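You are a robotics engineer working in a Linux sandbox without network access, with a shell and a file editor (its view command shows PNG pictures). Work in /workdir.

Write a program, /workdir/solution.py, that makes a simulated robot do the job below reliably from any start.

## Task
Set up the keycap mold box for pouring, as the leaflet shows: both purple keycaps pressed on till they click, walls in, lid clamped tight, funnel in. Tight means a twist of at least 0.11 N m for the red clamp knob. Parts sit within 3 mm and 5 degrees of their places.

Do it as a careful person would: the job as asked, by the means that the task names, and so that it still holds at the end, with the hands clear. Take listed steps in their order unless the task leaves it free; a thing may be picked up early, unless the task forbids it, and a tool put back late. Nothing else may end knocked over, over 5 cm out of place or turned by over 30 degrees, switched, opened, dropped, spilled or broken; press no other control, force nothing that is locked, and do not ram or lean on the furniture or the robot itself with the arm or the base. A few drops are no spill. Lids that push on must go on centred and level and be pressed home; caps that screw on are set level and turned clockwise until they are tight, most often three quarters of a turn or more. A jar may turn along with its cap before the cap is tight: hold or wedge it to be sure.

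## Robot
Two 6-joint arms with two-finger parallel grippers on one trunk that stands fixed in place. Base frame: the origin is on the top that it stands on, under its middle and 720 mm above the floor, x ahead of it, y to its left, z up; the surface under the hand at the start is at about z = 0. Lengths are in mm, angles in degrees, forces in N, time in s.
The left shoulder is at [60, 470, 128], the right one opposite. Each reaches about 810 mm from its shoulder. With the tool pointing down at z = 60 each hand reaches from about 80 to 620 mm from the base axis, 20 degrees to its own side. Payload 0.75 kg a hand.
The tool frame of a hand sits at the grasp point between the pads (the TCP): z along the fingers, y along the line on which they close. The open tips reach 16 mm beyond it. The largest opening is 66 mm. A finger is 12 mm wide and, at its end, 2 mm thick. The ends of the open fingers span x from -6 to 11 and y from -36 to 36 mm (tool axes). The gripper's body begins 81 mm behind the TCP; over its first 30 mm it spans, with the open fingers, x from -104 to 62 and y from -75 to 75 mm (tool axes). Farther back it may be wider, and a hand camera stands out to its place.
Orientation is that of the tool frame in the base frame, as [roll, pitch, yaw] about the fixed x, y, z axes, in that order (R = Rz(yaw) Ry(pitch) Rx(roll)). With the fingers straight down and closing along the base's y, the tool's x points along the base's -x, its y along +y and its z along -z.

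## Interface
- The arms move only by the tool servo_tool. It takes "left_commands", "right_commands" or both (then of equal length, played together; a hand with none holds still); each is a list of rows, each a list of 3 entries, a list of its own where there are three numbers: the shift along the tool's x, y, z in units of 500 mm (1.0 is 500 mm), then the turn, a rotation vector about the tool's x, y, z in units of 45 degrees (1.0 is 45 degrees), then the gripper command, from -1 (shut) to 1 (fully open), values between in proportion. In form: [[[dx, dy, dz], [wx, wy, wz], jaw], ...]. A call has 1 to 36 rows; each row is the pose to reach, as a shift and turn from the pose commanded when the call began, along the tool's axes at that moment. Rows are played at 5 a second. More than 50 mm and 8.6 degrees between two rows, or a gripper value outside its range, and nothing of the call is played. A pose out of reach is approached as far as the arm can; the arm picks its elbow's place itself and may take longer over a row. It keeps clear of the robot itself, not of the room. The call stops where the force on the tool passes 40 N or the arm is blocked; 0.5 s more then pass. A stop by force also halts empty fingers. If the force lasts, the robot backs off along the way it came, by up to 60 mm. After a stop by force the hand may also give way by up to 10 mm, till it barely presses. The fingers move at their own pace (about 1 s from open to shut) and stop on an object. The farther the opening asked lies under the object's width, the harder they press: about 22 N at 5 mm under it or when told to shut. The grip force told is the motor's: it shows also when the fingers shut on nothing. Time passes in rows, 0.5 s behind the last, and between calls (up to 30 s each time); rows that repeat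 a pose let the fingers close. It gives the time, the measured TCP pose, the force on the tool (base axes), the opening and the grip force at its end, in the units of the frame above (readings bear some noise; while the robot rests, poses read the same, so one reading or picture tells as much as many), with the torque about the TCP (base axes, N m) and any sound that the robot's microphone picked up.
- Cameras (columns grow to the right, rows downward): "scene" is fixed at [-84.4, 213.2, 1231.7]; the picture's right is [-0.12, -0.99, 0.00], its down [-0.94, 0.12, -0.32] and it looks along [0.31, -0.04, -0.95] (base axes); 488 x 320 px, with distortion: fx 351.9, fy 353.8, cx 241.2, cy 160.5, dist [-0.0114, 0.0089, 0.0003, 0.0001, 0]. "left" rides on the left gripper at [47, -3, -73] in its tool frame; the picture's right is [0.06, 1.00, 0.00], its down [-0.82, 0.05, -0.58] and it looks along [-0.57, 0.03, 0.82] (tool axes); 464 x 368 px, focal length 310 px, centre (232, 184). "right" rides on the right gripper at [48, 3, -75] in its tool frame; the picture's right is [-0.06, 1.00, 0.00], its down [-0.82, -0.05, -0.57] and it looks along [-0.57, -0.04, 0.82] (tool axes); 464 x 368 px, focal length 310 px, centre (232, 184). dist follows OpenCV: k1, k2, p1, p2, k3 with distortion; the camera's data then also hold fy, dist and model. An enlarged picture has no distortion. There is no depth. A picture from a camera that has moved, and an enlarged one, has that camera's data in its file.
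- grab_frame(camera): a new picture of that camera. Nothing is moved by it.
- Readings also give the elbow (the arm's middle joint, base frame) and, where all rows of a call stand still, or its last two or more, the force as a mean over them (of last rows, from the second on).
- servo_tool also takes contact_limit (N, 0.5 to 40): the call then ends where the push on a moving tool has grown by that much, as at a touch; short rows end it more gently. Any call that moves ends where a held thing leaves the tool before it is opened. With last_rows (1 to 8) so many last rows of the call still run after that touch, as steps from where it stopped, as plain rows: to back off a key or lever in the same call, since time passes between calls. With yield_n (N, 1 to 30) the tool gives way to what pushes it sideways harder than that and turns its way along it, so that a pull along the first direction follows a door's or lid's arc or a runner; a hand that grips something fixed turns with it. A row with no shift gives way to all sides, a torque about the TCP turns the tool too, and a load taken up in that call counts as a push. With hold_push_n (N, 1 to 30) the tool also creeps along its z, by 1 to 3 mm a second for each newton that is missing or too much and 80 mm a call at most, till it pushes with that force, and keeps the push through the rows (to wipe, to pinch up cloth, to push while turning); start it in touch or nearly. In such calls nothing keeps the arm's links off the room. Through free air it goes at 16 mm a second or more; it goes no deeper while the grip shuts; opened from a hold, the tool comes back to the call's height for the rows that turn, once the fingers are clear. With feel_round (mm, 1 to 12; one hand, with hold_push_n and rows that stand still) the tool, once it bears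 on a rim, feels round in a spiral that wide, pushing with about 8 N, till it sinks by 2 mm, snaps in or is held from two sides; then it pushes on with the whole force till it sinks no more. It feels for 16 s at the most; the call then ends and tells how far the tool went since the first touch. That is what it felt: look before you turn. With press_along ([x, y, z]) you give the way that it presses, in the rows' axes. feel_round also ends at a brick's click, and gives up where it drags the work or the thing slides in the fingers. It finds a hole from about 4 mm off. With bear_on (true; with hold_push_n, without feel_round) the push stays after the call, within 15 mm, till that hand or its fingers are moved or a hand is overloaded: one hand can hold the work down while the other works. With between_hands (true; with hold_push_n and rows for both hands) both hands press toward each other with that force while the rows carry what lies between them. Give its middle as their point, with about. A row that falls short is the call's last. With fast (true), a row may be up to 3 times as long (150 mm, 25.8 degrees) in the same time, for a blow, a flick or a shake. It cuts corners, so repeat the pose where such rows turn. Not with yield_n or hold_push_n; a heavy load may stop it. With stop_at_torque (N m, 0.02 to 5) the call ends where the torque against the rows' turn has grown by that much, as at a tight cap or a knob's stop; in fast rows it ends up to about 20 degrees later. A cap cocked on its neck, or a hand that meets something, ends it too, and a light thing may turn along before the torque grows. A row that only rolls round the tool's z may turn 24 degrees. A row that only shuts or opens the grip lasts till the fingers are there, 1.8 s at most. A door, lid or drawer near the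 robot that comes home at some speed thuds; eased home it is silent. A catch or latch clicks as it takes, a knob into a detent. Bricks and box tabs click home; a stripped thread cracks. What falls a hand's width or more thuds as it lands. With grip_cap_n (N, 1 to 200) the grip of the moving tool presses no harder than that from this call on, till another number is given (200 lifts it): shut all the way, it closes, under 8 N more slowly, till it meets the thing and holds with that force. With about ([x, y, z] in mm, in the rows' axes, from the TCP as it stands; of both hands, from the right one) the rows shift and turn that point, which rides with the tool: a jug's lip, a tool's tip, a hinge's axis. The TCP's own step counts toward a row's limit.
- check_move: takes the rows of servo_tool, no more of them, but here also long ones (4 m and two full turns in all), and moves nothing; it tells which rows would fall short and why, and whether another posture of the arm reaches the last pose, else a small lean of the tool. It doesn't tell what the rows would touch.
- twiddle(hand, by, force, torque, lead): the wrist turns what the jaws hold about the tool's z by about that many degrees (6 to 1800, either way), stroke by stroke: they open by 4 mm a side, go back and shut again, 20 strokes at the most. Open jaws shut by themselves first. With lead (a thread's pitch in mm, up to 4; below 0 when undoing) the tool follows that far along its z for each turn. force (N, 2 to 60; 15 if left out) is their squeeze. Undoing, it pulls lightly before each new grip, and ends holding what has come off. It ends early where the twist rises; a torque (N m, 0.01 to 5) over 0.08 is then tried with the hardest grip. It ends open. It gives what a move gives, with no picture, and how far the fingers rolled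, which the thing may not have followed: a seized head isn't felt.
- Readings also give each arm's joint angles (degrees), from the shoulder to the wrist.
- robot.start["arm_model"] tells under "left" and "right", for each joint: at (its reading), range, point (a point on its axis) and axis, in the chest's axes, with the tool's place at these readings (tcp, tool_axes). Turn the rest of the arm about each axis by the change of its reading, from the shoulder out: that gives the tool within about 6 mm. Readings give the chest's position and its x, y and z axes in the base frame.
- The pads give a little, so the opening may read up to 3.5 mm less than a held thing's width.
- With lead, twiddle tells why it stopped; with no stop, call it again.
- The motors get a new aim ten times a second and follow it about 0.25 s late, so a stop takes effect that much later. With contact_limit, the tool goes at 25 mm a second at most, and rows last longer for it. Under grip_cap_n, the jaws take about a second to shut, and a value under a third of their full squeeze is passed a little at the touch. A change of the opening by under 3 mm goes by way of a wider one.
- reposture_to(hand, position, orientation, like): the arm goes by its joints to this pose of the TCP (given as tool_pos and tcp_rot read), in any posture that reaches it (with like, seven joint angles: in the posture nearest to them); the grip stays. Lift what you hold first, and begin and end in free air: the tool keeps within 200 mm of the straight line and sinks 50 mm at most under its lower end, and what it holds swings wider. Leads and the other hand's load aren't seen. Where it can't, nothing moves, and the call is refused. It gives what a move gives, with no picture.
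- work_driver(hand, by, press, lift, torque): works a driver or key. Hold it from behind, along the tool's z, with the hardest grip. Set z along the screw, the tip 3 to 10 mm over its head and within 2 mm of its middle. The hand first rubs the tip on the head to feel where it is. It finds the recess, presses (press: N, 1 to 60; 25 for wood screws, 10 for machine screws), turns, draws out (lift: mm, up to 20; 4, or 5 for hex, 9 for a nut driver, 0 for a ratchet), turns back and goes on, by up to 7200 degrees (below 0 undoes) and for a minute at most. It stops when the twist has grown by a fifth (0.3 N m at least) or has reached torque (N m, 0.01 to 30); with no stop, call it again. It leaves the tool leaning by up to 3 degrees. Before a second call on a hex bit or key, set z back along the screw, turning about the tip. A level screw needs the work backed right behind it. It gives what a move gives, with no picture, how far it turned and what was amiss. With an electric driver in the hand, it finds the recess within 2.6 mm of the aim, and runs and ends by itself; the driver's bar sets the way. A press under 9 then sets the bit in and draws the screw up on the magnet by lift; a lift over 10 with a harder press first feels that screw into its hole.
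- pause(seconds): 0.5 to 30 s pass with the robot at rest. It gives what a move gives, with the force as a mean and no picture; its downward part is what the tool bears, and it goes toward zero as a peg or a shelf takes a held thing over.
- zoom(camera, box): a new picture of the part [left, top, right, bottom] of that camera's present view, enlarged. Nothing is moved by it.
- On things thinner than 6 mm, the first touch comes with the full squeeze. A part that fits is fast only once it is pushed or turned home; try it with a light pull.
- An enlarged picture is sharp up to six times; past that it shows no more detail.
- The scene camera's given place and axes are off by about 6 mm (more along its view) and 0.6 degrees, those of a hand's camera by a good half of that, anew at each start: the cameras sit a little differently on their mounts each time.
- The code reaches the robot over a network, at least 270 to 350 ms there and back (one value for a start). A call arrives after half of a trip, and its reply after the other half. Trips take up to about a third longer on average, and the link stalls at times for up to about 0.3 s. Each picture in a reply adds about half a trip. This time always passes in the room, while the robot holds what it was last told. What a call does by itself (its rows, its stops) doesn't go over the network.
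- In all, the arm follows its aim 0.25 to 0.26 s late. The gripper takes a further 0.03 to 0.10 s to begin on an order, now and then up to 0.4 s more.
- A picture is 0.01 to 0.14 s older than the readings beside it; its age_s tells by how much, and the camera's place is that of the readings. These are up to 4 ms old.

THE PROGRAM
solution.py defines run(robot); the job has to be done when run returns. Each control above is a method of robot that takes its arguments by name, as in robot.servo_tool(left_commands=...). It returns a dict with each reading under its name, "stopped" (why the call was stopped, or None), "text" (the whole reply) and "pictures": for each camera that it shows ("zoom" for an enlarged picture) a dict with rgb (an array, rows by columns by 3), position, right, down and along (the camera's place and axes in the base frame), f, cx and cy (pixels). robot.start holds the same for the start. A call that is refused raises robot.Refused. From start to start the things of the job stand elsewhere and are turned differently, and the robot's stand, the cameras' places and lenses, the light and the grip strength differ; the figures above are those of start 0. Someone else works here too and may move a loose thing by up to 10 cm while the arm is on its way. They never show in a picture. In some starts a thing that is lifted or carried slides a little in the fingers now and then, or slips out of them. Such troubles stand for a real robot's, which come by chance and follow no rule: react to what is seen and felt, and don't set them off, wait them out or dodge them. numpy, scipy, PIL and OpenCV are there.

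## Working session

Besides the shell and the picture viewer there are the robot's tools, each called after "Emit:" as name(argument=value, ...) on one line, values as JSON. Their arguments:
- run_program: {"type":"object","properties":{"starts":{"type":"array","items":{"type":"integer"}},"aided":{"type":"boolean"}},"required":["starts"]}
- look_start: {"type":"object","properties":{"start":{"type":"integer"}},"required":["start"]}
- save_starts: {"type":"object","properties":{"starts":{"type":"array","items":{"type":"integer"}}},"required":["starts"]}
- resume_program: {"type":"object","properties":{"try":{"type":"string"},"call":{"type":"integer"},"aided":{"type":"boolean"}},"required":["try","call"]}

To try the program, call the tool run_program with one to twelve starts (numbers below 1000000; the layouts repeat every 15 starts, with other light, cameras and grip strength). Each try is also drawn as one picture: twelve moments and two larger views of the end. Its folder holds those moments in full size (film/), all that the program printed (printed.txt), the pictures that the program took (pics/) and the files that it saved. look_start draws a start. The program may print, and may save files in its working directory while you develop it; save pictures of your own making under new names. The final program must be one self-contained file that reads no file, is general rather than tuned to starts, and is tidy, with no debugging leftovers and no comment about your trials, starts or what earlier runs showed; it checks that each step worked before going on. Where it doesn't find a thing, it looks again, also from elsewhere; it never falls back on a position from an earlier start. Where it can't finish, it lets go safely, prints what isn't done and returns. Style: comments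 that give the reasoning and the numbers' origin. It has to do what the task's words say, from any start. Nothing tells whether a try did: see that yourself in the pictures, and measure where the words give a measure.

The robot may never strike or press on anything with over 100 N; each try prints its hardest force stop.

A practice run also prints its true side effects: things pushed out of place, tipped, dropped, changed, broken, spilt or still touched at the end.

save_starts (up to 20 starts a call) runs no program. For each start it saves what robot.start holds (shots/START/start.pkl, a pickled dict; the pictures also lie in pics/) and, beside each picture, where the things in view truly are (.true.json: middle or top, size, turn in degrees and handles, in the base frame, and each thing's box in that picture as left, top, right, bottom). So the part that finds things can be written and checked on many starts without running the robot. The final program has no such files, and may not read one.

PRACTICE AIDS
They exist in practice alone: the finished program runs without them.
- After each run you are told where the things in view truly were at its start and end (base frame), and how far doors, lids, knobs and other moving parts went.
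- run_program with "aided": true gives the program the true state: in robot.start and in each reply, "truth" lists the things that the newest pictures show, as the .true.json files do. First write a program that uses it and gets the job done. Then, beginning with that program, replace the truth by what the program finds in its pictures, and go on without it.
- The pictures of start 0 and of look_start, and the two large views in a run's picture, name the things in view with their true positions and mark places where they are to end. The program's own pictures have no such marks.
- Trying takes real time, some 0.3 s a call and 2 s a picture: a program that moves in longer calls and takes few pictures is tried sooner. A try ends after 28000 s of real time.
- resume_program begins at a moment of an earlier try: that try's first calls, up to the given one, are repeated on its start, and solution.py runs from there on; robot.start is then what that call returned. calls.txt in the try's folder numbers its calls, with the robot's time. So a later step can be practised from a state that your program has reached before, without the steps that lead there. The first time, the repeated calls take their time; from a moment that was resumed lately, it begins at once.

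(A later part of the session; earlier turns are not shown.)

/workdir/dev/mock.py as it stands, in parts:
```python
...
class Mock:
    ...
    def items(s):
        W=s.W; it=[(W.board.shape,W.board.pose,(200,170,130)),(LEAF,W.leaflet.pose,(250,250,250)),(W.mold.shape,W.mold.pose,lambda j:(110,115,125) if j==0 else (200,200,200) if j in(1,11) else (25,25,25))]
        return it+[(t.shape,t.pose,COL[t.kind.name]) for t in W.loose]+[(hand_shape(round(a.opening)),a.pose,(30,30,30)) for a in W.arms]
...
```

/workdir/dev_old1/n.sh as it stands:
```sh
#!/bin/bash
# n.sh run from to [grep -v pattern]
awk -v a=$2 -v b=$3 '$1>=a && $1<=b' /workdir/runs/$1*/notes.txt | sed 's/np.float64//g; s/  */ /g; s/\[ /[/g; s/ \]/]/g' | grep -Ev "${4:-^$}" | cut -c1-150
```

```bash
cd /workdir/dev; cat p2_shape.py rec.py tools.py; cat t22.py; grep -n "^def " p1_geometry.py p5_chain.py
```

```text
# ======================================================================================
# Shapes: the edges that a picture of a thing shows, and the solids that hide them
# ======================================================================================


def rectangle(half_x, half_y, z, at=(0, 0)):
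    return [(at[0] + sx * half_x, at[1] + sy * half_y, z) for sx, sy in ((1, -1), (1, 1), (-1, 1), (-1, -1))]


class Shape:
    """Points on a thing's edges and round faces, and convex solids that stand for its body.

    An edge point is a row: place, tangent, the normals of its two faces, bevel radius, tone.
    The tone tells whether the thing is brighter (1) or darker (-1) than what lies round it.
    """

    def __init__(self, step=1.5, least=2, rough=0.2):
        self.step, self.least = step, least     # the points' spacing, and how many a short edge should have
        self.rough = rough                  # how far the real thing's edges may be from these
        self.edges = np.zeros((0, 14))
        self.rounds = np.zeros((0, 7))      # axis x, axis y, radius, z, normal (out, up), tone
        self.solids = []                    # planes n.x <= d, as rows (n, d)
        self.hulls = []                     # the corners of each solid

    def edge(self, a, b, n1, n2, bevel=0.0, tone=0):
        a, b = np.array(a, float), np.array(b, float)
        count = max(2, min(self.least, int(4 * norm(b - a))), int(round(norm(b - a) / self.step)))
        along = (np.arange(count)[:, None] + 0.5) / count
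        rest = np.tile(np.r_[unit(b - a), unit(n1), unit(n2), bevel, tone], (count, 1))
        self.edges = np.vstack([self.edges, np.c_[a + along * (b - a), rest]])

    def solid(self, points):
        hull = ConvexHull(points)
        planes = np.unique(hull.equations.round(6), axis=0)
        self.solids.append(planes * [1, 1, 1, -1])
        self.hulls.append(np.asarray(points, float)[hull.vertices])

    @property
    def corners(self):
        return np.vstack(self.hulls)

    def block(self, low, high):
        self.solid(np.array(list(itertools.product(*zip(low, high))), float))

    def prism(self, *outlines, bevel=0.0, tone=0, convex=True):
        """A body through outlines, from its foot up. They run anticlockwise seen from above."""
        rings = np.array(outlines, float)
        sides = unit(np.cross(np.roll(rings[:-1], -1, 1) - rings[:-1], np.diff(rings, axis=0)))
        faces = np.concatenate([0 * rings[:1] - EZ, sides, 0 * rings[:1] + EZ])
        for level, i in np.ndindex(rings.shape[:2]):
            j = (i + 1) % rings.shape[1]
            self.edge(rings[level, i], rings[level, j], faces[level, i], faces[level + 1, i], bevel, tone)
            if level and np.cross(faces[level, i], faces[level, j])[2] > 0:     # an outer corner
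                self.edge(rings[level - 1, j], rings[level, j], faces[level, i], faces[level, j], bevel, tone)
        if convex:
            self.solid(rings.reshape(-1, 3))

    def box(self, half_x, half_y, z0, z1, at=(0, 0), bevel=0.0, tone=0):
        self.prism(*(rectangle(half_x - bevel, half_y - bevel, z, at) for z in (z0 + bevel, z1 - bevel)),
                   bevel=bevel, tone=tone)

    def ring(self, radius, z, n1, n2, at=(0, 0), tone=0):
        """A circular edge; its faces' normals are given as (outward, upward)."""
        count = max(10, int(2 * np.pi * radius / self.step))
        a = 2 * np.pi * (np.arange(count) + 0.5) / count
        out = np.c_[np.cos(a), np.sin(a), 0 * a]
        rows = np.c_[out * radius + [at[0], at[1], z], np.cross(EZ, out),
                     unit(out * n1[0] + EZ * n1[1]), unit(out * n2[0] + EZ * n2[1]),
                     0 * a, 0 * a + tone]
        self.edges = np.vstack([self.edges, rows])

    def lathe(self, profile, at=(0, 0), tone=0, solid=True):
        """A round face from its (radius, z) profile, bottom up. Only its outline shows."""
        profile = np.array(profile, float)
        for a, b in zip(profile, profile[1:]):
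            count = max(1, int(round(norm(b - a) / self.step)))
            normal = unit([b[1] - a[1], a[0] - b[0]])
            rows = [np.r_[at, a + (b - a) * (k + 0.5) / count, normal, tone] for k in range(count)]
            self.rounds = np.vstack([self.rounds, rows])
        if solid:
            around = np.radians(np.arange(0, 360, 30))
            self.solid(np.array([(at[0] + r * np.cos(t), at[1] + r * np.sin(t), z)
                                 for r, z in profile for t in around]))

    def add(self, other, T):
        """Take in another shape, which stands upright at pose T."""
        edges, rounds = other.edges.copy(), other.rounds.copy()
        edges[:, :12] = (edges[:, :12].reshape(-1, 3) @ T[:3, :3].T).reshape(-1, 12)
        edges[:, :3] += T[:3, 3]
        rounds[:, :2] = rounds[:, :2] @ T[:2, :2].T + T[:2, 3]
        rounds[:, 3] += T[2, 3]
        self.edges, self.rounds = np.vstack([self.edges, edges]), np.vstack([self.rounds, rounds])
        for planes in other.solids:
            normals = planes[:, :3] @ T[:3, :3].T
            self.solids.append(np.c_[normals, planes[:, 3] + normals @ T[:3, 3]])
        self.hulls += [apply(T, hull) for hull in other.hulls]

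    def gaps(self, points):
        """About how far each point is from the solids; below zero inside."""
        return np.min([(points @ planes[:, :3].T - planes[:, 3]).max(1) for planes in self.solids], axis=0)

    def distance(self, points, far=40.0):
        """About how far the nearest of the points is from the solids, up to `far`."""
        corners = self.corners
        points = points[np.all((points > corners.min(0) - far) & (points < corners.max(0) + far), axis=1)]
        return min(far, self.gaps(points).min()) if len(points) else far

    def outline(self, eye):
        """Edge points that face an eye: place, tangent, outward way, tone, whether on the outline,
        and whether their face is seen at a grazing angle."""
        e = self.edges
        view = unit(eye - e[:, :3])
        f1, f2 = np.sum(e[:, 6:9] * view, 1), np.sum(e[:, 9:12] * view, 1)
        keep = (np.maximum(f1, f2) > 0.02) & (np.abs(np.sum(e[:, 3:6] * view, 1)) < 0.97)
        e, view, rim = e[keep], view[keep], (np.minimum(f1, f2) <= 0.02)[keep]
        grazed = np.maximum(f1, f2)[keep] < 0.45
        middle = unit(e[:, 6:9] + e[:, 9:12])
        out = unit(np.cross(e[:, 3:6], view))
        out *= np.where(np.sum(out * middle, 1) < 0, -1, 1)[:, None]
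        places = e[:, :3] + e[:, 12:13] * np.where(rim[:, None], out, middle)
        parts = [(places, e[:, 3:6], out, e[:, 13] * rim, rim, grazed)]

        # A round face's outline lies where its normal is square to the line of sight.
        r = self.rounds
        to_eye = eye[:2] - r[:, :2]
        cosine = ((r[:, 4] * r[:, 2] + r[:, 5] * (r[:, 3] - eye[2]))
                  / (r[:, 4] * np.linalg.norm(to_eye, axis=1) + 1e-9))
        keep = np.abs(cosine) < 0.995
        r, to_eye, cosine = r[keep], to_eye[keep], cosine[keep]
        for sign in (1, -1):
            a = np.arctan2(to_eye[:, 1], to_eye[:, 0]) + sign * np.arccos(cosine)
            radial = np.c_[np.cos(a), np.sin(a), 0 * a]
            places = np.c_[r[:, :2], r[:, 3]] + radial * r[:, 2:3]
            out = radial * r[:, 4:5] + EZ * r[:, 5:6]
            parts.append((places, unit(np.cross(out, eye - places)), out, r[:, 6], r[:, 2] > 0, r[:, 2] > 0))
        return [np.concatenate(column) for column in zip(*parts)]

    def hides(self, points, eye, margin=-0.1):
        """Which points lie behind or inside a solid (grown by margin), seen from eye."""
        hidden = np.zeros(len(points), bool)
        rays = eye - points
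        for planes in self.solids:
            room = planes[:, 3] + margin - points @ planes[:, :3].T
            rate = rays @ planes[:, :3].T
            cut = room / np.where(np.abs(rate) < 1e-9, 1e-9, rate)
            enter = np.where(rate < -1e-9, cut, 0).max(1)
            leave = np.where(rate >= -1e-9, cut, 1).min(1)
            hidden |= np.maximum(enter, 0) < np.minimum(leave, 1)
        return hidden


import pickle, time, os
LOG = []
class Rec:
    """development recorder"""
    def __init__(s, robot): s._r = robot; s.start = robot.start; s.Refused = robot.Refused; s.truth = {}; s.note(robot.start); s.n = 0
    def note(s, r):
        for a in (r.get('truth') or []): s.truth[(a['name'], a.get('id', tuple(np.round(a['centre'], -1))))] = a
    def __getattr__(s, name):
        f = getattr(s._r, name)
        def call(**kw):
            r = f(**kw); s.n += 1; s.last = r
            LOG.append(dict(n=s.n, call=name, kw={k: v for k, v in kw.items() if 'commands' not in k}, r={k: v for k, v in r.items() if k != 'pictures'}))
            return r
        return call
def keep(name, obj): pickle.dump(obj, open(name + '.pkl', 'wb'))
def pic_data(p): return dict(rgb=p.rgb, f=p.f, cx=p.centre[0] + .5, cy=p.centre[1] + .5, position=p.eye, right=p.camera[:3, 0], down=p.camera[:3, 1], along=p.camera[:3, 2])
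np.set_printoptions(precision=2, suppress=True, linewidth=200)
def tool_at(x, y, z, yaw=0, lean=0): return shift(x, y, z) @ turn(EZ, yaw) @ turn(EY, 180 + lean)
def d6(A, B): return difference(A, B) * [1, 1, 1, 57.3, 57.3, 57.3]
NOTES = []
ROBOT = []
def note(*a):
    with open('notes.txt', 'a') as f: print(ROBOT[0].n if ROBOT else '', *[round(float(x), 2) if isinstance(x, float) else x for x in a], file=f)
SHOWN = []
def show(picture, items, text=''):
    k = len(SHOWN); SHOWN.append(1); im = cv2.resize(picture.rgb, None, fx=1.5, fy=1.5, interpolation=cv2.INTER_CUBIC)
    for j, (shape, T) in enumerate(items):
        pl, px, ac, to, rim, _ = visible_edges(shape, T, picture, [it for i, it in enumerate(items) if i != j])
        for p in px[::2]: cv2.circle(im, tuple(np.round(((p + 0.5) * 1.5 - 0.5) * 16).astype(int)), 13, [(0, 255, 0), (255, 255, 0), (255, 0, 255), (0, 255, 255)][j % 4], -1, cv2.LINE_AA, 4)
    cv2.putText(im, f'{k} {text}', (4, im.shape[0] - 8), 0, .6, (255, 255, 255), 2)
    cv2.imwrite(f'v{k:03d}.jpg', im[:, :, ::-1]); note(f'v{k:03d}', text)
    keep(f'v{k:03d}', dict(pic=pic_data(picture), items=[T for s, T in items], tool=picture.blockers[0][1] if picture.arm else None, opening=2 * abs(picture.blockers[0][0].edges[0, 1]) if picture.arm else None, text=text))

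NAMES = {'keycap': 'keycap', 'long wall': 'long mold', 'short wall': 'short mold', 'lid': 'mold lid', 'knob': 'knob', 'funnel': 'funnel'}
def truth(thing, arm, mold=None, held=None):
    tr = ROBOT[0].last.get('truth')
    if not tr: return
    mid = thing.middle if mold is None else apply(arm.pose, thing.middle if held is None else apply(held, thing.kind.middle))
    c = [a for a in tr if NAMES[thing.kind.name] in a['name']]
    if not c: return
    a = min(c, key=lambda a: norm(mid - a['centre'])); b = [b for b in tr if 'box base' in b['name']]
    if mold is None or not b: return note('    TRUE', a['centre'], a['yaw'], a['tilt'], 'est-true', mid - a['centre'])
    b = b[0]; rel = apply(turn(EZ, -b['yaw']), np.array(a['centre']) - b['centre']) + [0, 0, 33]
    note('    TRUE rel', rel, 'yaw', a['yaw'] - b['yaw'], 'tilt', a['tilt'], 'base', b['centre'], b['yaw'], b['tilt'], 'est rel', apply(inv(mold.pose), mid))
DUMPS = []
def dump(J):
    DUMPS.append(1)
    if J.mold is None: return
    keep(f'state{len(DUMPS)}', dict(arms=[dict(offsets=a.offsets, mount=a.mount, joints=a.joints) for a in J.arms], leaflet=J.leaflet.pose, board=J.board.pose, mold=J.mold.pose,
        loose=[(t.kind.name, t.pose, t.score) for t in J.loose], fitted=[(k.name, p) for k, p in J.fitted]))
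def run(robot):
    robot = Rec(robot); ROBOT.append(robot)
    try: work(robot)
    finally: keep('log', LOG)
import pickle, json, glob, os, sys
def draw(pic, items, scale=1, others=()):
    im=cv2.resize(pic.rgb,None,fx=scale,fy=scale,interpolation=cv2.INTER_CUBIC).copy()
    for k,(shape,T) in enumerate(items):
        pl,px,ac,to,rim,_=visible_edges(shape,T,pic,others)
        for p,r in zip(px,rim):
            cv2.circle(im,tuple(np.round(((p+0.5)*scale-0.5)*16).astype(int)),14,[(0,255,0),(255,255,0),(255,0,255),(0,255,255)][k%4] if r else (0,160,255),-1,cv2.LINE_AA,4)
    return im
def save(name,im): cv2.imwrite(name,im[:,:,::-1])
def loadpic(path):
    d=json.load(open(path+'.json')); d['rgb']=cv2.imread(path+'.png')[:,:,::-1].copy(); return d
def shape_fit(make, g, free, obs, paint=None, rounds=3, verbose=True, reach=1.0):
    """obs: list of [picture, T, others]; fits shape parameters and poses together"""
    g=dict(g)
    for it in range(rounds):
        sh=make(**g); rows=[]; rhs=[]; n=len(obs); scores=[]
        for k,o in enumerate(obs):
            pic=o[0]; others=o[2]; spread=o[4]
            f=fit(sh,o[1],pic,reach,np.minimum(spread,[3,3,.3,1,1,3]) if spread[2]<1 else spread,paint=paint,others=others); o[1]=T=f.pose; scores.append(round(f.score,2))
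            E=visible_edges(sh,T,pic,others,paint is not None); pl,px,ac,to,rim,_=E
            pr=max(3,0.6*reach*pic.scale(T[:3,3]))
            off,me=edge_candidates(pic,E,pr,paint)
            b=me*np.exp(-.5*(off/(0.5*pr))**2); j=b.argmax(1); w=b[np.arange(len(j)),j]*np.where(rim,1,.3); d=off[np.arange(len(j)),j]; d[w<1e-3]=0
            J=np.zeros((len(pl),6*n+len(free)))
            for a in range(6):
                s=np.zeros(6); s[a]=1e-3 if a<3 else 1e-5
                J[:,6*k+a]=np.sum((pic.project(apply(nudge(T,s),pl))-px)*ac,1)/s[a]
            from scipy.spatial import cKDTree
            eye=apply(inv(T),pic.eye)
            for a,name in enumerate(free):
                g2=dict(g); g2[name]+=0.01
                p2,t2=make(**g2).outline(eye)[:2]; dist,idx=cKDTree(p2).query(pl)
                J[:,6*n+a]=np.where(dist<0.05,np.sum((pic.project(apply(T,p2[idx]))-px)*ac,1)/0.01,0)
            rows.append(J*np.sqrt(w)[:,None]); rhs.append(d*np.sqrt(w))
        J=np.vstack(rows); r=np.concatenate(rhs); W=np.concatenate([4/np.r_[o[4][:3],np.radians(o[4][3:])]**2 for o in obs]+[[1.0]*len(free)]); H=J.T@J+np.diag(W); x=np.linalg.solve(H,J.T@r+W*np.concatenate([difference(o[3],o[1]) for o in obs]+[[0]*len(free)]))
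        for k,o in enumerate(obs): o[1]=nudge(o[1],x[6*k:6*k+6])
        for a,name in enumerate(free): g[name]+=x[6*n+a]
        if verbose: print(scores,'rms',round(float(np.std(r-J@x)),2),{k:round(float(g[k]),2) for k in free})
    sd=np.sqrt(np.diag(np.linalg.inv(H)))[6*n:]
    if verbose: print('sd',dict(zip(free,sd.round(2).tolist())))
    return g
def vload(run,k):
    d=pickle.load(open(glob.glob(f'/workdir/runs/{run}/v{k:03d}.pkl')[0],'rb')); p=Picture(d['pic'])
    if d['tool'] is not None: p.blockers=[(hand_shape(round(min(d['opening'],66))),d['tool'])]
    return p,d
def hsv(c):
    r,g,b=np.moveaxis(np.asarray(c,np.float32),-1,0); hi=np.maximum(np.maximum(r,g),b); lo=np.minimum(np.minimum(r,g),b)
    return np.degrees(np.arctan2(3**.5*(g-b),2*r-g-b))%360,(hi-lo)/(hi+10),hi
def note(*a): pass
def show(*a): pass
def truth_job(k):
    """a Job for layout k with the true poses"""
    S=pickle.load(open(f'/workdir/shots/{k}/start.pkl','rb'))
    class R: start=S
    J=Job(R); tr={}
    for f in glob.glob(f'/workdir/shots/{k}/**/*.true.json',recursive=True):
        d=json.load(open(f)); d=d if isinstance(d,list) else [v for v in d.values() if isinstance(v,list)][0]
        for a in d: tr[(a['name'],tuple(a['centre']))]=a
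    for a in tr.values():
        n=a['name']; c=a['centre']; 
        if 'leaflet' in n: J.leaflet=Thing(leaflet_shape(),shift(c[0],c[1],0)@turn(EZ,a['yaw']))
        elif 'board' in n: J.board=Thing(board_shape(),shift(c[0],c[1],0)@turn(EZ,a['yaw']))
        elif 'box base' in n: J.mold=Thing(base_shape(),shift(c[0],c[1],c[2]-33)@turn(EZ,a['yaw']))
        for kind in KINDS:
            if NAMES[kind.name] in n:
                att=turn(EZ,a['yaw'])@(turn(EX,63) if a['tilt']>50 else np.eye(4))
                J.loose.append(Thing(kind.shape,kind.resting(att,np.array([c[0],c[1],a['foot_top_z'][0] if a['tilt']<50 else 7*(c[2]>18)])),kind))
    for a in tr.values():
        if 3<a.get('tilt',0)<50 and J.board is not None:
            for t in J.loose:
                if norm((t.middle-a['centre'])[:2])<3:
                    g=np.array([J.inside_board(t.middle+e)-J.inside_board(t.middle-e) for e in (EX,EY)]+[0]); R=turn(np.cross(g,EZ),a['tilt'])@turn(EZ,a['yaw'])
                    t.pose=shift(*(a['centre']-apply(R,t.kind.middle)))@R
    if J.board is None: w=[t for t in J.loose if t.kind is LONG_WALL]; m=np.mean([t.middle for t in w],0); J.board=Thing(board_shape(),shift(m[0]-32.5,m[1]-230,0)@turn(EZ,-90))
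    return J
exec(open('/workdir/dev/lib.py').read())
def make(R=12.65,zb=3.5,rc=8.7,rh=3.4,H=14.0,Rt=12.5):
    s=Shape(0.6,rough=0.5)
    s.lathe([(rc,0),(rc,zb)]); s.lathe([(R,zb),(R,H)])
    s.ring(rc,0,(1,0),(0,-1)); s.ring(R,zb,(1,0),(0,-1)); s.ring(Rt,H,(1,0),(0,1))
    s.ring(rh,H,(0,1),(-1,0)); s.ring(rh,0,(0,-1),(-1,0))
    return s
obs=[]
for run,k,flip in (('020_start5',133,0),('020_start5',131,0),('020_start0',142,1),('020_start0',144,1),('020_start5',99,0),('020_start0',148,1)):
    p,d=vload(run,k); T=d['items'][0]
    if flip: T=T@shift(z=14)@turn(EX,180)
    T=fit(make(),T,p,2.5,(2,2,2,8,8,8),KNOB.paint).pose
    obs.append([p,T,(),T,(4,4,1.5,8,8,8)])
g=shape_fit(make,dict(R=12.65,zb=3.5,rc=8.7,rh=3.4,H=14.,Rt=12.5),['R','zb','rc','rh','H','Rt'],obs,KNOB.paint,5)
ims=[]
for o in obs:
    c=o[0].project(apply(o[1],(0,0,7))); im=draw(o[0],[(make(**g),o[1])],2); x,y=np.clip((2*c).astype(int),250,(928-250,736-250)); ims.append(im[y-250:y+250,x-250:x+250]); print(tilt(o[1]),apply(o[1],(0,0,7)))
save('/workdir/pics/sheet.png',np.vstack([np.hstack(ims[:3]),np.hstack(ims[3:])]))
p1_geometry.py:8:def pose(R=None, p=(0, 0, 0)):
p1_geometry.py:16:def shift(x=0.0, y=0.0, z=0.0):
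p1_geometry.py:20:def turn(axis, degrees):
p1_geometry.py:24:def inv(T):
p1_geometry.py:28:def apply(T, points):
p1_geometry.py:32:def unit(v):
p1_geometry.py:37:def norm(v):
p1_geometry.py:41:def rotvec(R):
p1_geometry.py:46:def nudge(T, step):
p1_geometry.py:51:def difference(A, B):
p1_geometry.py:56:def apart(A, B):
p1_geometry.py:62:def angle(a, b):
p1_geometry.py:66:def heading(v):
p1_geometry.py:70:def wrap(degrees, period=360.0):
p1_geometry.py:74:def swing(a, b):
p1_geometry.py:82:def line(A, B, length=30.0, degrees=5.0):
p1_geometry.py:90:def flat(T):
p1_geometry.py:95:def tilt(T):
```

```bash
cd /workdir/runs; ls | tail -30 | tr '\n' ' '; echo; for r in 018_* 020_*; do awk -v r=$r '/=====/{k=$3" "$4} /  down/{ if ($4!="0.0" && $4!="0") c[k]++ } /TROUBLE/{t++} END{printf "%s troubles=%d circles:", r, t; for (x in c) printf " [%s]=%d", x, c[x]; print ""}' $r/notes.txt; done
```

```text
016_start4 017_start0 017_start1 017_start10 017_start11 017_start12 017_start14 017_start2 017_start3 017_start5 017_start6 017_start7 017_start8 018_start1 018_start11 018_start12 018_start13 018_start14 018_start2 018_start4 018_start5 018_start6 018_start7 018_start8 018_start9 019_start1 020_start0 020_start1 020_start14 020_start5 
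018_start1 troubles=8 circles:
018_start11 troubles=2 circles: [lid ]=1 [long wall]=1 [funnel ]=1
018_start12 troubles=0 circles: [long wall]=2 [short wall]=1 [knob ]=2 [funnel ]=8
018_start13 troubles=1 circles:
018_start14 troubles=0 circles:
018_start2 troubles=0 circles:
018_start4 troubles=0 circles:
018_start5 troubles=9 circles:
018_start6 troubles=0 circles: [knob ]=2
018_start7 troubles=0 circles: [funnel ]=2
018_start8 troubles=3 circles:
018_start9 troubles=0 circles: [knob ]=1
020_start0 troubles=8 circles: [short wall]=13 [knob ]=1
020_start1 troubles=8 circles: [long wall]=2
020_start14 troubles=1 circles: [knob ]=1
020_start5 troubles=10 circles: [short wall]=1 [knob ]=1
```

```bash
cd /workdir; cat dev/t21.py; cat dev/n.sh; grep -h -A16 "===== short wall" runs/018_start3/notes.txt | head -5; awk '/===== short wall/{n++} n==1' runs/018_start3/notes.txt | head -48 | cut -c1-170
```

```text
import re,glob,numpy as np
for f in sorted(glob.glob('/workdir/runs/0(18|20)*/notes.txt')+glob.glob('/workdir/runs/018*/notes.txt')+glob.glob('/workdir/runs/020*/notes.txt')):
    L=open(f).read().replace('np.float64','').split('\n'); kind=None
    for i,l in enumerate(L):
        if '=====' in l: kind=l.split('===== ')[1]
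        if 'slid?' in l:
            a=float(L[i-1].split()[3]); b=float(l.split()[2])
            if b>max(a+0.08,0.5):
                t=[x for x in L[i:i+4] if 'TRUE rel' in x]
                d=np.array(re.findall(r'\[(.*?)\]',l)[0].split(),float)
                tt=re.search(r'tilt (\d+) base .*? (\d+) est',t[0]).groups() if t else ''
                print(f.split('/')[-2][:13],l.split()[0],kind,a,b,d[[0,2,4]].round(1),tt)
#!/bin/bash
# n.sh run from to [grep -v pattern]
awk -v a=$2 -v b=$3 '$1>=a && $1<=b' /workdir/runs/$1/notes.txt | sed 's/np.float64//g; s/  */ /g; s/\[ /[/g; s/ \]/]/g' | grep -Ev "${4:-^$}" | cut -c1-150grep: runs/018_start3/notes.txt: No such file or directory
awk: fatal: cannot open file `runs/018_start3/notes.txt' for reading: No such file or directory
```

```bash
cd /workdir; awk '/===== short wall/{n++} n==1' runs/018_start12/notes.txt | sed 's/np.float64//g; s/  */ /g' | head -60 | cut -c1-170; echo ......; grep -h "in hand" runs/018_*/notes.txt | awk '{print $4}' | sort -n | awk '{a[NR]=$1} END{for(i=0;i<=10;i++) printf "%s ", a[int(1+(NR-1)*i/10)]; print NR}'
```

```text
241 ===== short wall
243 v069 short wall [(0.65), (0.7)]
244 v070 short wall [(0.74), (0.65)]
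244 free 0.87 232 [-0.01 0.02 0.09 -0.02 -0.01 -0.01] tilt 0.71 z 6.46
244 level 7.0 0.87 [ 0.16 0.21 0.43 0.32 -0.43 0.14] z 6.81
244 leaning 0.88 [-0.03 0.12 0.62 -0.08 -0.05 0.02] tilt 0.73
248 free 0.91 192 [ 0.65 -0.4 -0.3 -0.48 -1.23 -0.39] tilt 1.27 z 6.5
248 level 7.0 0.88 [-0.01 -0.18 -0.1 -0.05 -0.11 -0.35] z 6.71
248 leaning 0.92 [ 0.92 -0.29 0.11 -0.51 -1.69 -0.38] tilt 1.7
248 v071 close 0.88
248 pick short wall left 1.3 score 0.88 lean 0.18 tilt 0.18 height -0.35 [-0.1 -0.14 -0.09 -0.05 -0.11 -0.35]
248 TRUE [284.0, 182.0, 24.0] -92.0 0 est-true [-0.21 0.62 -0.29]
254 at [ 1.61 0.53 0.04 0.12 -0.2 0. ]
255 grip 3.7 26.6 [ 0.11 0.22 -0.05 0.22 0. -0.1 ]
258 in hand 0.88 212 [-0.95 -0.05 -0.1 0.18 -0.17 -0.09] opening 3.7
258 v072 held 0.88
258 TRUE rel [ 46.04 175.91 77. ] yaw -78.0 tilt 1 base [195.0, 24.0, 39.0] -15.0 1 est rel [ -46.07 -175.37 75.1 ]
260 in hand 0.87 214 [-0.83 0.01 -0.1 0.05 -0. -0.02] opening 3.7
260 v073 held 0.87
260 TRUE rel [-46.12 2.13 97. ] yaw -90.0 tilt 2 base [195.0, 24.0, 39.0] -15.0 1 est rel [43.28 -1.27 98.39]
260 located 0.82 2074 [ 0.65 -0.92 0.57 0.11 -0.06 0.07] free 0.83 
260 v074 located 0.82
266 in hand 0.87 214 [-0.55 -0. -0.25 0.03 0.23 -0.04] opening 3.7
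266 v075 held 0.87
266 TRUE rel [-45.87 1.17 66. ] yaw -90.0 tilt 2 base [195.0, 24.0, 39.0] -15.0 1 est rel [44.45 -0.75 66.18]
266 located 0.83 1730 [-0.4 0. 0.02 -0.12 0.08 -0.03] free 0.84 
266 v076 located 0.83
266 lined up [ 0.94 35.11]
272 in hand 0.86 214 [-0.91 0. -0.04 0. 0.02 0.03] opening 3.7
272 v077 held 0.86
272 TRUE rel [-44.64 0.46 69. ] yaw -90.0 tilt 1 base [195.0, 24.0, 39.0] -15.0 1 est rel [43.85 -0.45 68.98]
272 located 0.84 1774 [-0.17 0.1 0.09 0.04 0.21 -0.05] free 0.84 
272 v078 located 0.84
272 lined up [ 0.31 37.72]
273 down 31.0 0.0 False [ 0.07 34.24] [-0.7, -1.2, 3.2]
274 down 29.0 0.0 False [ 0.17 31.85] [0.1, -1.3, 3.1]
275 down 27.0 0.0 False [ 0.33 30.55] [-0.2, -1.7, 3.6]
276 down 25.0 0.0 False [ 0.5 29.35] [0.1, -1.7, 3.9]
277 down 23.0 0.0 False [ 0.57 26.86] [0.9, -3.4, 2.9]
278 down 20.0 0.0 False [ 0.73 23.87] [-0.6, -2.6, 4.7]
279 down 15.0 0.0 False [ 0.9 17.8] [1.2, -0.5, 4.1]
280 down 10.0 0.0 False [ 1.09 11.62] [-0.2, -2.5, 3.4]
281 down 5.0 0.0 False [0.94 7.92] [0.0, -1.2, 3.6]
282 down 0.0 0.0 False [0.92 3.23] [-0.2, -1.7, 3.6]
283 down -5.0 0.0 False [ 1.08 -1.16] [0.0, -3.3, 4.2]
284 down -6.16 0.0 False [ 0.99 -1.37] [-1.4, 0.8, 6.1]
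290 located 0.83 2031 [ 0.46 0.21 0.06 -0.2 -0.32 -0.09] free 0.83 
290 v079 located 0.83
290 in place 0.76 141 [ 0.14 -0.12 -0.5 0.37 0.32 -0.2 ]
290 v080 after
......
0.5 0.8 0.84 0.86 0.87 0.88 0.9 0.92 0.94 0.97 1.0 407
```

```bash
cd /workdir; cat > dev/t23.py <<'E'
import re,glob,numpy as np,collections
S=collections.defaultdict(list)
for f in sorted(glob.glob('/workdir/runs/018*/notes.txt')):
    if any(x in f for x in ('start1/','start5/','start8/')): continue
    kind=None
    for l in open(f):
        if '=====' in l: kind=l.split('===== ')[1].strip()
        if ' in hand ' in l: S[kind].append(float(l.split()[3]))
for k,v in S.items(): print(k,len(v),np.percentile(v,[0,5,25,50,75]).round(2))
E
python3 dev/t23.py; awk '/===== funnel/{n++} n==1' runs/018_start12/notes.txt | sed 's/np.float64//g; s/  */ /g' | grep -v "free\|level\|leaning" | tail -75 | cut -c1-150
```

```text
keycap 69 [0.69 0.72 0.83 0.89 0.93]
long wall 79 [0.71 0.81 0.87 0.89 0.94]
short wall 69 [0.66 0.78 0.86 0.87 0.9 ]
lid 18 [0.78 0.91 0.96 0.98 0.99]
knob 79 [0.6  0.74 0.84 0.87 0.9 ]
funnel 48 [0.5  0.74 0.84 0.95 0.96]
813 in hand 0.84 399 [-0.31 -0.13 -0.21 -0.12 0.03 -0.54] opening 39.7
813 slid? 0.79 398 [-0.45 -0.13 -0.54 -0.11 -0.44 -0.55]
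813 v163 held 0.84
813 TRUE rel [ -0.93 -0.36 110. ] yaw 30.0 tilt 3 base [195.0, 26.0, 39.0] -21.0 1 est rel [ -0.26 -1.07 109.59]
813 v164 located 0.90
819 in hand 0.88 400 [-0.31 -0.11 -0.23 -0.12 0.03 -0.52] opening 39.7
819 v165 held 0.88
819 TRUE rel [-0.58 -1.29 78. ] yaw 30.0 tilt 2 base [195.0, 26.0, 39.0] -21.0 1 est rel [-0.16 -0.1 77.45]
819 v166 located 0.89
819 lined up [ 0.23 13.72]
820 down 9.0 0.0 False [ 2.67 10.98] [0.1, -0.2, 2.5]
821 down 7.0 0.0 False [ 2.8 10.62] [-1.7, -4.3, 4.3]
822 down 5.0 0.0 True [ 3.2 10.59] [3.0, 2.9, 7.6]
822 TRUE rel [ 0.22 2.23 74. ] yaw 30.0 tilt 2 base [195.0, 26.0, 39.0] -21.0 1 est rel [-0.45 -3.09 74.59]
823 down 5.0 2.5 False [ 5.44 10.75] [-5.7, -8.5, 4.3]
823 TRUE rel [-0.5 4.09 74. ] yaw 30.0 tilt 3 base [195.0, 26.0, 39.0] -21.0 1 est rel [ 0.01 -5.14 74.75]
824 down 3.0 0.0 True [ 5.46 10.75] [-1.3, -3.2, 8.1]
824 TRUE rel [-0.5 4.09 74. ] yaw 30.0 tilt 3 base [195.0, 26.0, 39.0] -21.0 1 est rel [ 0.01 -5.16 74.75]
825 down 3.0 2.5 False [ 5.44 10.72] [-6.0, -7.9, 6.7]
825 TRUE rel [-0.5 4.09 74. ] yaw 30.0 tilt 3 base [195.0, 26.0, 39.0] -21.0 1 est rel [ 0.19 -5. 74.72]
826 down 0.0 0.0 True [ 5.54 10.72] [-0.5, -2.5, 11.4]
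826 TRUE rel [-0.5 4.09 74. ] yaw 30.0 tilt 3 base [195.0, 26.0, 39.0] -21.0 1 est rel [ 0.22 -5.09 74.72]
827 down 0.0 2.5 True [ 6.45 10.74] [-1.7, -2.5, 8.6]
827 TRUE rel [-0.86 5.03 74. ] yaw 30.0 tilt 3 base [195.0, 26.0, 39.0] -21.0 1 est rel [ 0.49 -5.88 74.73]
830 in hand 0.83 400 [-0.3 -0.14 -0.21 -0.12 0.02 -0.54] opening 40.1
830 slid? 0.83 402 [-0.41 -0.15 -0.55 -0.1 -0.43 -0.53]
830 v167 held 0.83
830 TRUE rel [ 1.87 0.72 110. ] yaw 30.0 tilt 3 base [195.0, 26.0, 39.0] -21.0 1 est rel [ -3.01 -3.04 110.44]
830 v168 located 0.88
836 in hand 0.89 400 [-0.31 -0.11 -0.23 -0.12 0.04 -0.54] opening 40.1
836 v169 held 0.89
836 TRUE rel [ 1.65 -1.51 79. ] yaw 30.0 tilt 2 base [195.0, 26.0, 39.0] -21.0 1 est rel [-2.59 0.55 78.5 ]
836 v170 located 0.90
836 lined up [ 1.02 14.55]
842 in hand 0.87 400 [-0.31 -0.11 -0.24 -0.12 0.04 -0.53] opening 40.1
842 v171 held 0.87
842 TRUE rel [ 1.29 -0.58 79. ] yaw 31.0 tilt 2 base [195.0, 26.0, 39.0] -21.0 1 est rel [-1.98 0.04 78.92]
842 v172 located 0.87
842 lined up [ 0.08 14.86]
843 down 9.0 0.0 False [ 0.15 10.69] [0.8, 1.7, 4.6]
844 down 7.0 0.0 False [ 0.11 10.61] [1.3, 1.0, 4.8]
845 down 5.0 0.0 True [ 0.57 10.6 ] [5.9, 5.1, 10.8]
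845 TRUE rel [ 1.29 -0.58 75. ] yaw 30.0 tilt 2 base [195.0, 26.0, 39.0] -21.0 1 est rel [-1.95 -0.37 74.59]
846 down 5.0 2.5 False [ 2.21 10.58] [-1.2, -2.6, 6.3]
846 TRUE rel [ 0.93 0.36 74. ] yaw 30.0 tilt 3 base [195.0, 26.0, 39.0] -21.0 1 est rel [-0.59 -1.21 74.58]
847 down 3.0 0.0 True [ 2.21 10.58] [-0.5, -0.8, 9.0]
847 TRUE rel [ 0.93 0.36 74. ] yaw 30.0 tilt 3 base [195.0, 26.0, 39.0] -21.0 1 est rel [-0.59 -1.21 74.58]
848 down 3.0 2.5 False [ 3.33 10.21] [-2.6, -4.5, 6.9]
848 TRUE rel [ 0.58 1.29 74. ] yaw 30.0 tilt 4 base [195.0, 26.0, 39.0] -21.0 1 est rel [ 0.2 -1.89 74.2 ]
849 down 0.0 0.0 True [ 3.32 10.11] [2.0, 1.6, 12.8]
849 TRUE rel [ 0.93 0.36 74. ] yaw 30.0 tilt 4 base [195.0, 27.0, 39.0] -21.0 1 est rel [ 0.2 -1.87 74.1 ]
850 down 0.0 2.5 True [ 3.87 10.14] [-1.8, -2.8, 9.1]
850 TRUE rel [ 0. 0. 74.] yaw 30.0 tilt 4 base [195.0, 27.0, 39.0] -21.0 1 est rel [ 0.57 -2.12 74.13]
853 in hand 0.77 399 [-0.68 -0.08 -0.16 -0.14 -0.31 -0.64] opening 40.0
853 slid? 0.75 399 [-3.73 -0.08 0.55 -0.14 -3.21 -0.78]
853 v173 held 0.77
853 TRUE rel [ -1.15 -2.58 110. ] yaw 31.0 tilt 5 base [195.0, 27.0, 39.0] -21.0 1 est rel [ 0.68 0.39 109.46]
853 v174 located 0.88
859 in hand 0.77 398 [-0.65 -0.07 -0.22 -0.12 -0.23 -0.56] opening 40.0
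859 slid? 0.72 379 [-0.83 0. 6.01 0.08 3.39 0.35]
859 v175 held 0.77
859 TRUE rel [-2.8 -1.08 79. ] yaw 31.0 tilt 4 base [195.0, 27.0, 39.0] -21.0 1 est rel [ 1.81 -0.52 78.36]
859 v176 located 0.89
859 lined up [ 0.85 14.26]
860 down 9.0 0.0 False [1.34 9.65] [-2.8, -4.5, 2.6]
861 down 7.0 0.0 False [1.42 9.35] [-0.7, -2.8, 5.6]
862 down 5.0 0.0 False [0.75 5.86] [1.1, 0.6, 3.8]
863 down 3.0 0.0 False [0.8 4.55] [0.5, 0.4, 4.1]
864 down 0.0 0.0 False [0.98 0.86] [-0.8, -2.0, 3.5]
865 down -5.0 0.0 False [ 1.03 -1.45] [-0.4, -1.7, 5.1]
866 down -6.45 0.0 True [ 1.34 -1.61] [-1.9, -6.7, 7.4]
866 TRUE rel [-1.87 -0.72 63. ] yaw 31.0 tilt 4 base [196.0, 27.0, 39.0] -21.0 1 est rel [ 1.99 -1.43 62.39]
872 v177 located 0.88
872 in place 0.81 444 [ 0.27 -0.43 -3.23 0.84 1.56 0. ]
872 v178 after
```

```bash
cd /workdir; cat > dev/t24.py <<'E'
import re,glob,numpy as np,collections,sys
S=collections.defaultdict(list)
for f in sorted(sum((glob.glob(f'/workdir/runs/{r}*/notes.txt') for r in sys.argv[1:]),[])):
    kind=None; first=False
    for l in open(f):
        if '=====' in l: kind=l.split('===== ')[1].strip()
        if ' pick ' in l: first=True; lean=float(l.split('lean ')[1].split()[0])
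        if ' in hand ' in l and first:
            first=False; d=np.array(re.findall(r'\[(.*?)\]',l)[0].split(),float); S[kind].append((f.split('start')[1].split('/')[0],round(lean),float(l.split()[3]),round(d[0],1),round(d[2],1)))
for k,v in S.items():
    print(k,' '.join(f'{a}:{b}/{d}' for a,b,c,d,e in v)); print('   dx mean,sd',np.mean([x[3] for x in v]).round(2),np.std([x[3] for x in v]).round(2))
E
python3 dev/t24.py 018 020
```

```text
keycap 1:12/-0.0 1:0/0.2 11:0/0.0 11:0/-0.4 12:0/-0.1 12:0/-0.5 13:12/0.2 13:0/0.1 14:0/-0.2 14:30/-0.4 2:12/-0.3 2:0/0.6 4:0/-0.6 4:0/-0.5 5:24/0.8 5:31/-0.1 6:0/-1.0 6:12/-0.0 7:0/0.0 7:0/-0.2 8:0/-0.1 8:24/-0.1 9:0/0.2 9:12/0.2 0:0/0.1 0:0/-0.4 1:12/0.4 1:0/0.3 14:0/-0.3 14:30/0.4 14:15/-0.6 14:33/-0.6 14:0/-0.4 5:24/0.7 5:31/-0.3
   dx mean,sd -0.08 0.39
long wall 11:0/0.1 11:0/-0.3 12:0/-0.3 12:0/0.0 13:0/-0.7 13:1/-0.4 14:0/0.1 14:0/0.0 2:0/-0.5 2:0/-0.5 4:0/0.0 4:0/-0.1 6:0/0.3 6:0/0.2 7:0/0.2 7:0/0.2 8:0/0.0 8:0/-0.1 9:0/0.7 9:0/0.2 0:0/-0.4 0:0/-0.6 1:0/0.3 1:5/0.1 14:0/-0.0 14:0/0.2 5:0/-0.4 5:0/-0.2
   dx mean,sd -0.07 0.32
short wall 11:0/-0.1 11:0/-0.1 12:0/-1.0 12:0/-0.7 12:0/-0.4 13:0/-0.6 13:0/-0.7 14:1/-0.4 14:0/0.0 2:1/-0.7 2:0/-0.8 4:1/-0.5 4:2/-1.0 6:0/-0.6 6:0/-0.5 7:0/-0.4 7:0/-0.0 8:0/-0.8 8:0/-0.7 9:0/-0.4 9:0/-0.1 0:1/-0.5 0:1/-0.5 0:0/0.4 14:1/0.2 14:1/0.2 5:0/-0.2 5:0/0.7
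   dx mean,sd -0.36 0.41
lid 11:36/-1.6 12:0/-0.4 13:12/-0.4 14:0/0.3 2:12/-1.1 4:12/-0.7 6:0/-0.2 7:12/0.6 8:12/0.3 9:12/1.2 0:0/0.6 14:0/-0.2 5:12/-0.9
   dx mean,sd -0.19 0.75
knob 11:0/-0.5 11:0/-0.7 12:0/-1.7 12:0/-0.7 13:12/-0.9 13:0/-1.3 14:12/-0.2 14:0/-0.7 2:0/-0.2 2:0/-0.9 4:12/-0.8 4:12/-0.6 6:12/-0.0 6:0/-1.2 7:0/-0.6 7:0/-0.8 8:0/-0.5 8:24/0.2 9:12/-0.0 9:0/-0.2 0:0/-0.7 0:15/0.5 0:36/0.8 14:12/0.0 14:0/-0.6 5:0/-0.7 5:9/-0.8
   dx mean,sd -0.51 0.53
funnel 11:36/-0.1 12:20/-0.4 13:0/-0.5 14:0/-0.3 2:19/0.6 4:0/-0.8 6:12/-0.1 7:27/0.6 8:0/0.4 9:0/0.2 14:0/-0.2
   dx mean,sd -0.05 0.44
```

```bash
cd /workdir; python3 dev/t21.py | sort -u | cut -c1-110
```

```text
018_start11 104 keycap 0.72 0.81 [-0.  -1.1  2. ] ('1', '3')
018_start11 418 knob 0.84 0.92 [-0.8  1.5  0.3] ('3', '3')
018_start11 476 knob 0.81 0.9 [-1.2  1.4 -0.5] ('2', '3')
018_start11 741 funnel 0.5 0.76 [ 0.7 -2.1  0.4] ('2', '3')
018_start11 761 funnel 0.53 0.77 [ 1.2 -0.2  3. ] ('5', '3')
018_start12 436 knob 0.85 0.94 [-2.1  1.2  0.1] ('1', '1')
018_start13 102 keycap 0.72 0.82 [ 0.6 -1.9  2.1] ('1', '6')
018_start13 356 knob 0.75 0.94 [-3.1  3.4 -0.8] ('1', '6')
018_start14 242 short wall 0.66 0.94 [-0.3  3.5 -0.2] ('1', '0')
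018_start14 365 knob 0.6 0.87 [-2.2  3.5 -1.4] ('0', '0')
018_start14 415 knob 0.73 0.82 [ -4.   -4.1 -34.7] ('0', '0')
018_start14 423 knob 0.76 0.87 [ 3.   5.3 34.8] ('35', '0')
018_start2 388 knob 0.82 0.91 [-1.   2.3 -0.2] ('1', '0')
018_start2 422 knob 0.72 0.83 [-2.   2.2 -2.7] ('1', '0')
018_start4 147 long wall 0.82 0.9 [-0.3  1.7 -0.3] ('0', '0')
018_start4 203 long wall 0.71 0.88 [-0.5  2.2 -0.1] ('1', '0')
018_start4 377 knob 0.82 0.94 [-2.2  2.3 -2. ] ('1', '0')
018_start7 383 knob 0.85 0.96 [-1.4  2.2 -0.2] ('0', '1')
018_start7 425 knob 0.84 0.96 [-1.6  2.  -0.9] ('1', '1')
018_start7 65 keycap 0.75 0.84 [ 0.1 -0.1  1.8] ('1', '1')
018_start7 67 keycap 0.83 0.95 [ 0.  -0.5 -4.5] ('2', '1')
018_start8 152 long wall 0.66 0.87 [1.  2.8 2.2] ('0', '3')
018_start9 105 keycap 0.78 0.87 [ 0.4 -0.7 -4.4] ('5', '0')
018_start9 392 knob 0.71 0.84 [-1.6  2.6 -0.8] ('0', '0')
020_start0 291 short wall 0.74 0.83 [ 3.8 -1.9 24.9] ('0', '0')
020_start0 297 short wall 0.82 0.95 [ -3.6   3.8 -13.9] ('25', '0')
020_start0 343 short wall 0.52 0.8 [  0.1   2.6 -10.7] ('10', '0')
020_start0 374 short wall 0.37 0.9 [10.7 -3.8 24.6] ('25', '0')
020_start0 386 short wall 0.69 0.91 [ 4.6 -3.4 11.3] ('0', '0')
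020_start0 407 short wall 0.48 0.89 [-8.5  3.1 -9.2] ('30', '0')
020_start0 433 short wall 0.66 0.93 [-0.6  4.5 -0.7] ('0', '0')
020_start0 435 short wall 0.48 0.74 [-0.2  4.1 -0.2] ('0', '0')
020_start0 523 knob 0.72 0.94 [-2.1  3.2 -0.2] ('0', '0')
020_start0 559 knob 0.41 0.64 [-3.9  6.6 20.9] ('31', '0')
020_start0 638 knob 0.72 0.96 [-1.7  4.3 -1.7] ('180', '0')
020_start0 649 knob 0.83 0.92 [ 3.6  1.3 19.1] ('178', '0')
020_start1 125 long wall 0.69 0.85 [ 0.   2.6 -0.2] ('1', '0')
020_start1 182 long wall 0.68 0.87 [-6.5  6.1  1.1] ('6', '0')
020_start1 225 long wall 0.7 0.82 [ 0.8 -2.4  0.9] ('12', '111')
020_start1 95 keycap 0.09 0.93 [0.3 8.2 2.4] ('1', '0')
020_start14 455 knob 0.54 0.81 [-1.8  3.3 -1.3] ('1', '0')
020_start5 121 keycap 0.71 0.79 [ 0.1 -0.9 -5.2] ('12', '6')
020_start5 133 keycap 0.73 0.83 [ 0.1  1.6 14.9] ('11', '6')
020_start5 139 keycap 0.82 0.9 [ -0.5  -1.1 -17.6] ('19', '6')
020_start5 309 short wall 0.75 0.92 [1.3 3.4 3. ] ('6', '6')
```

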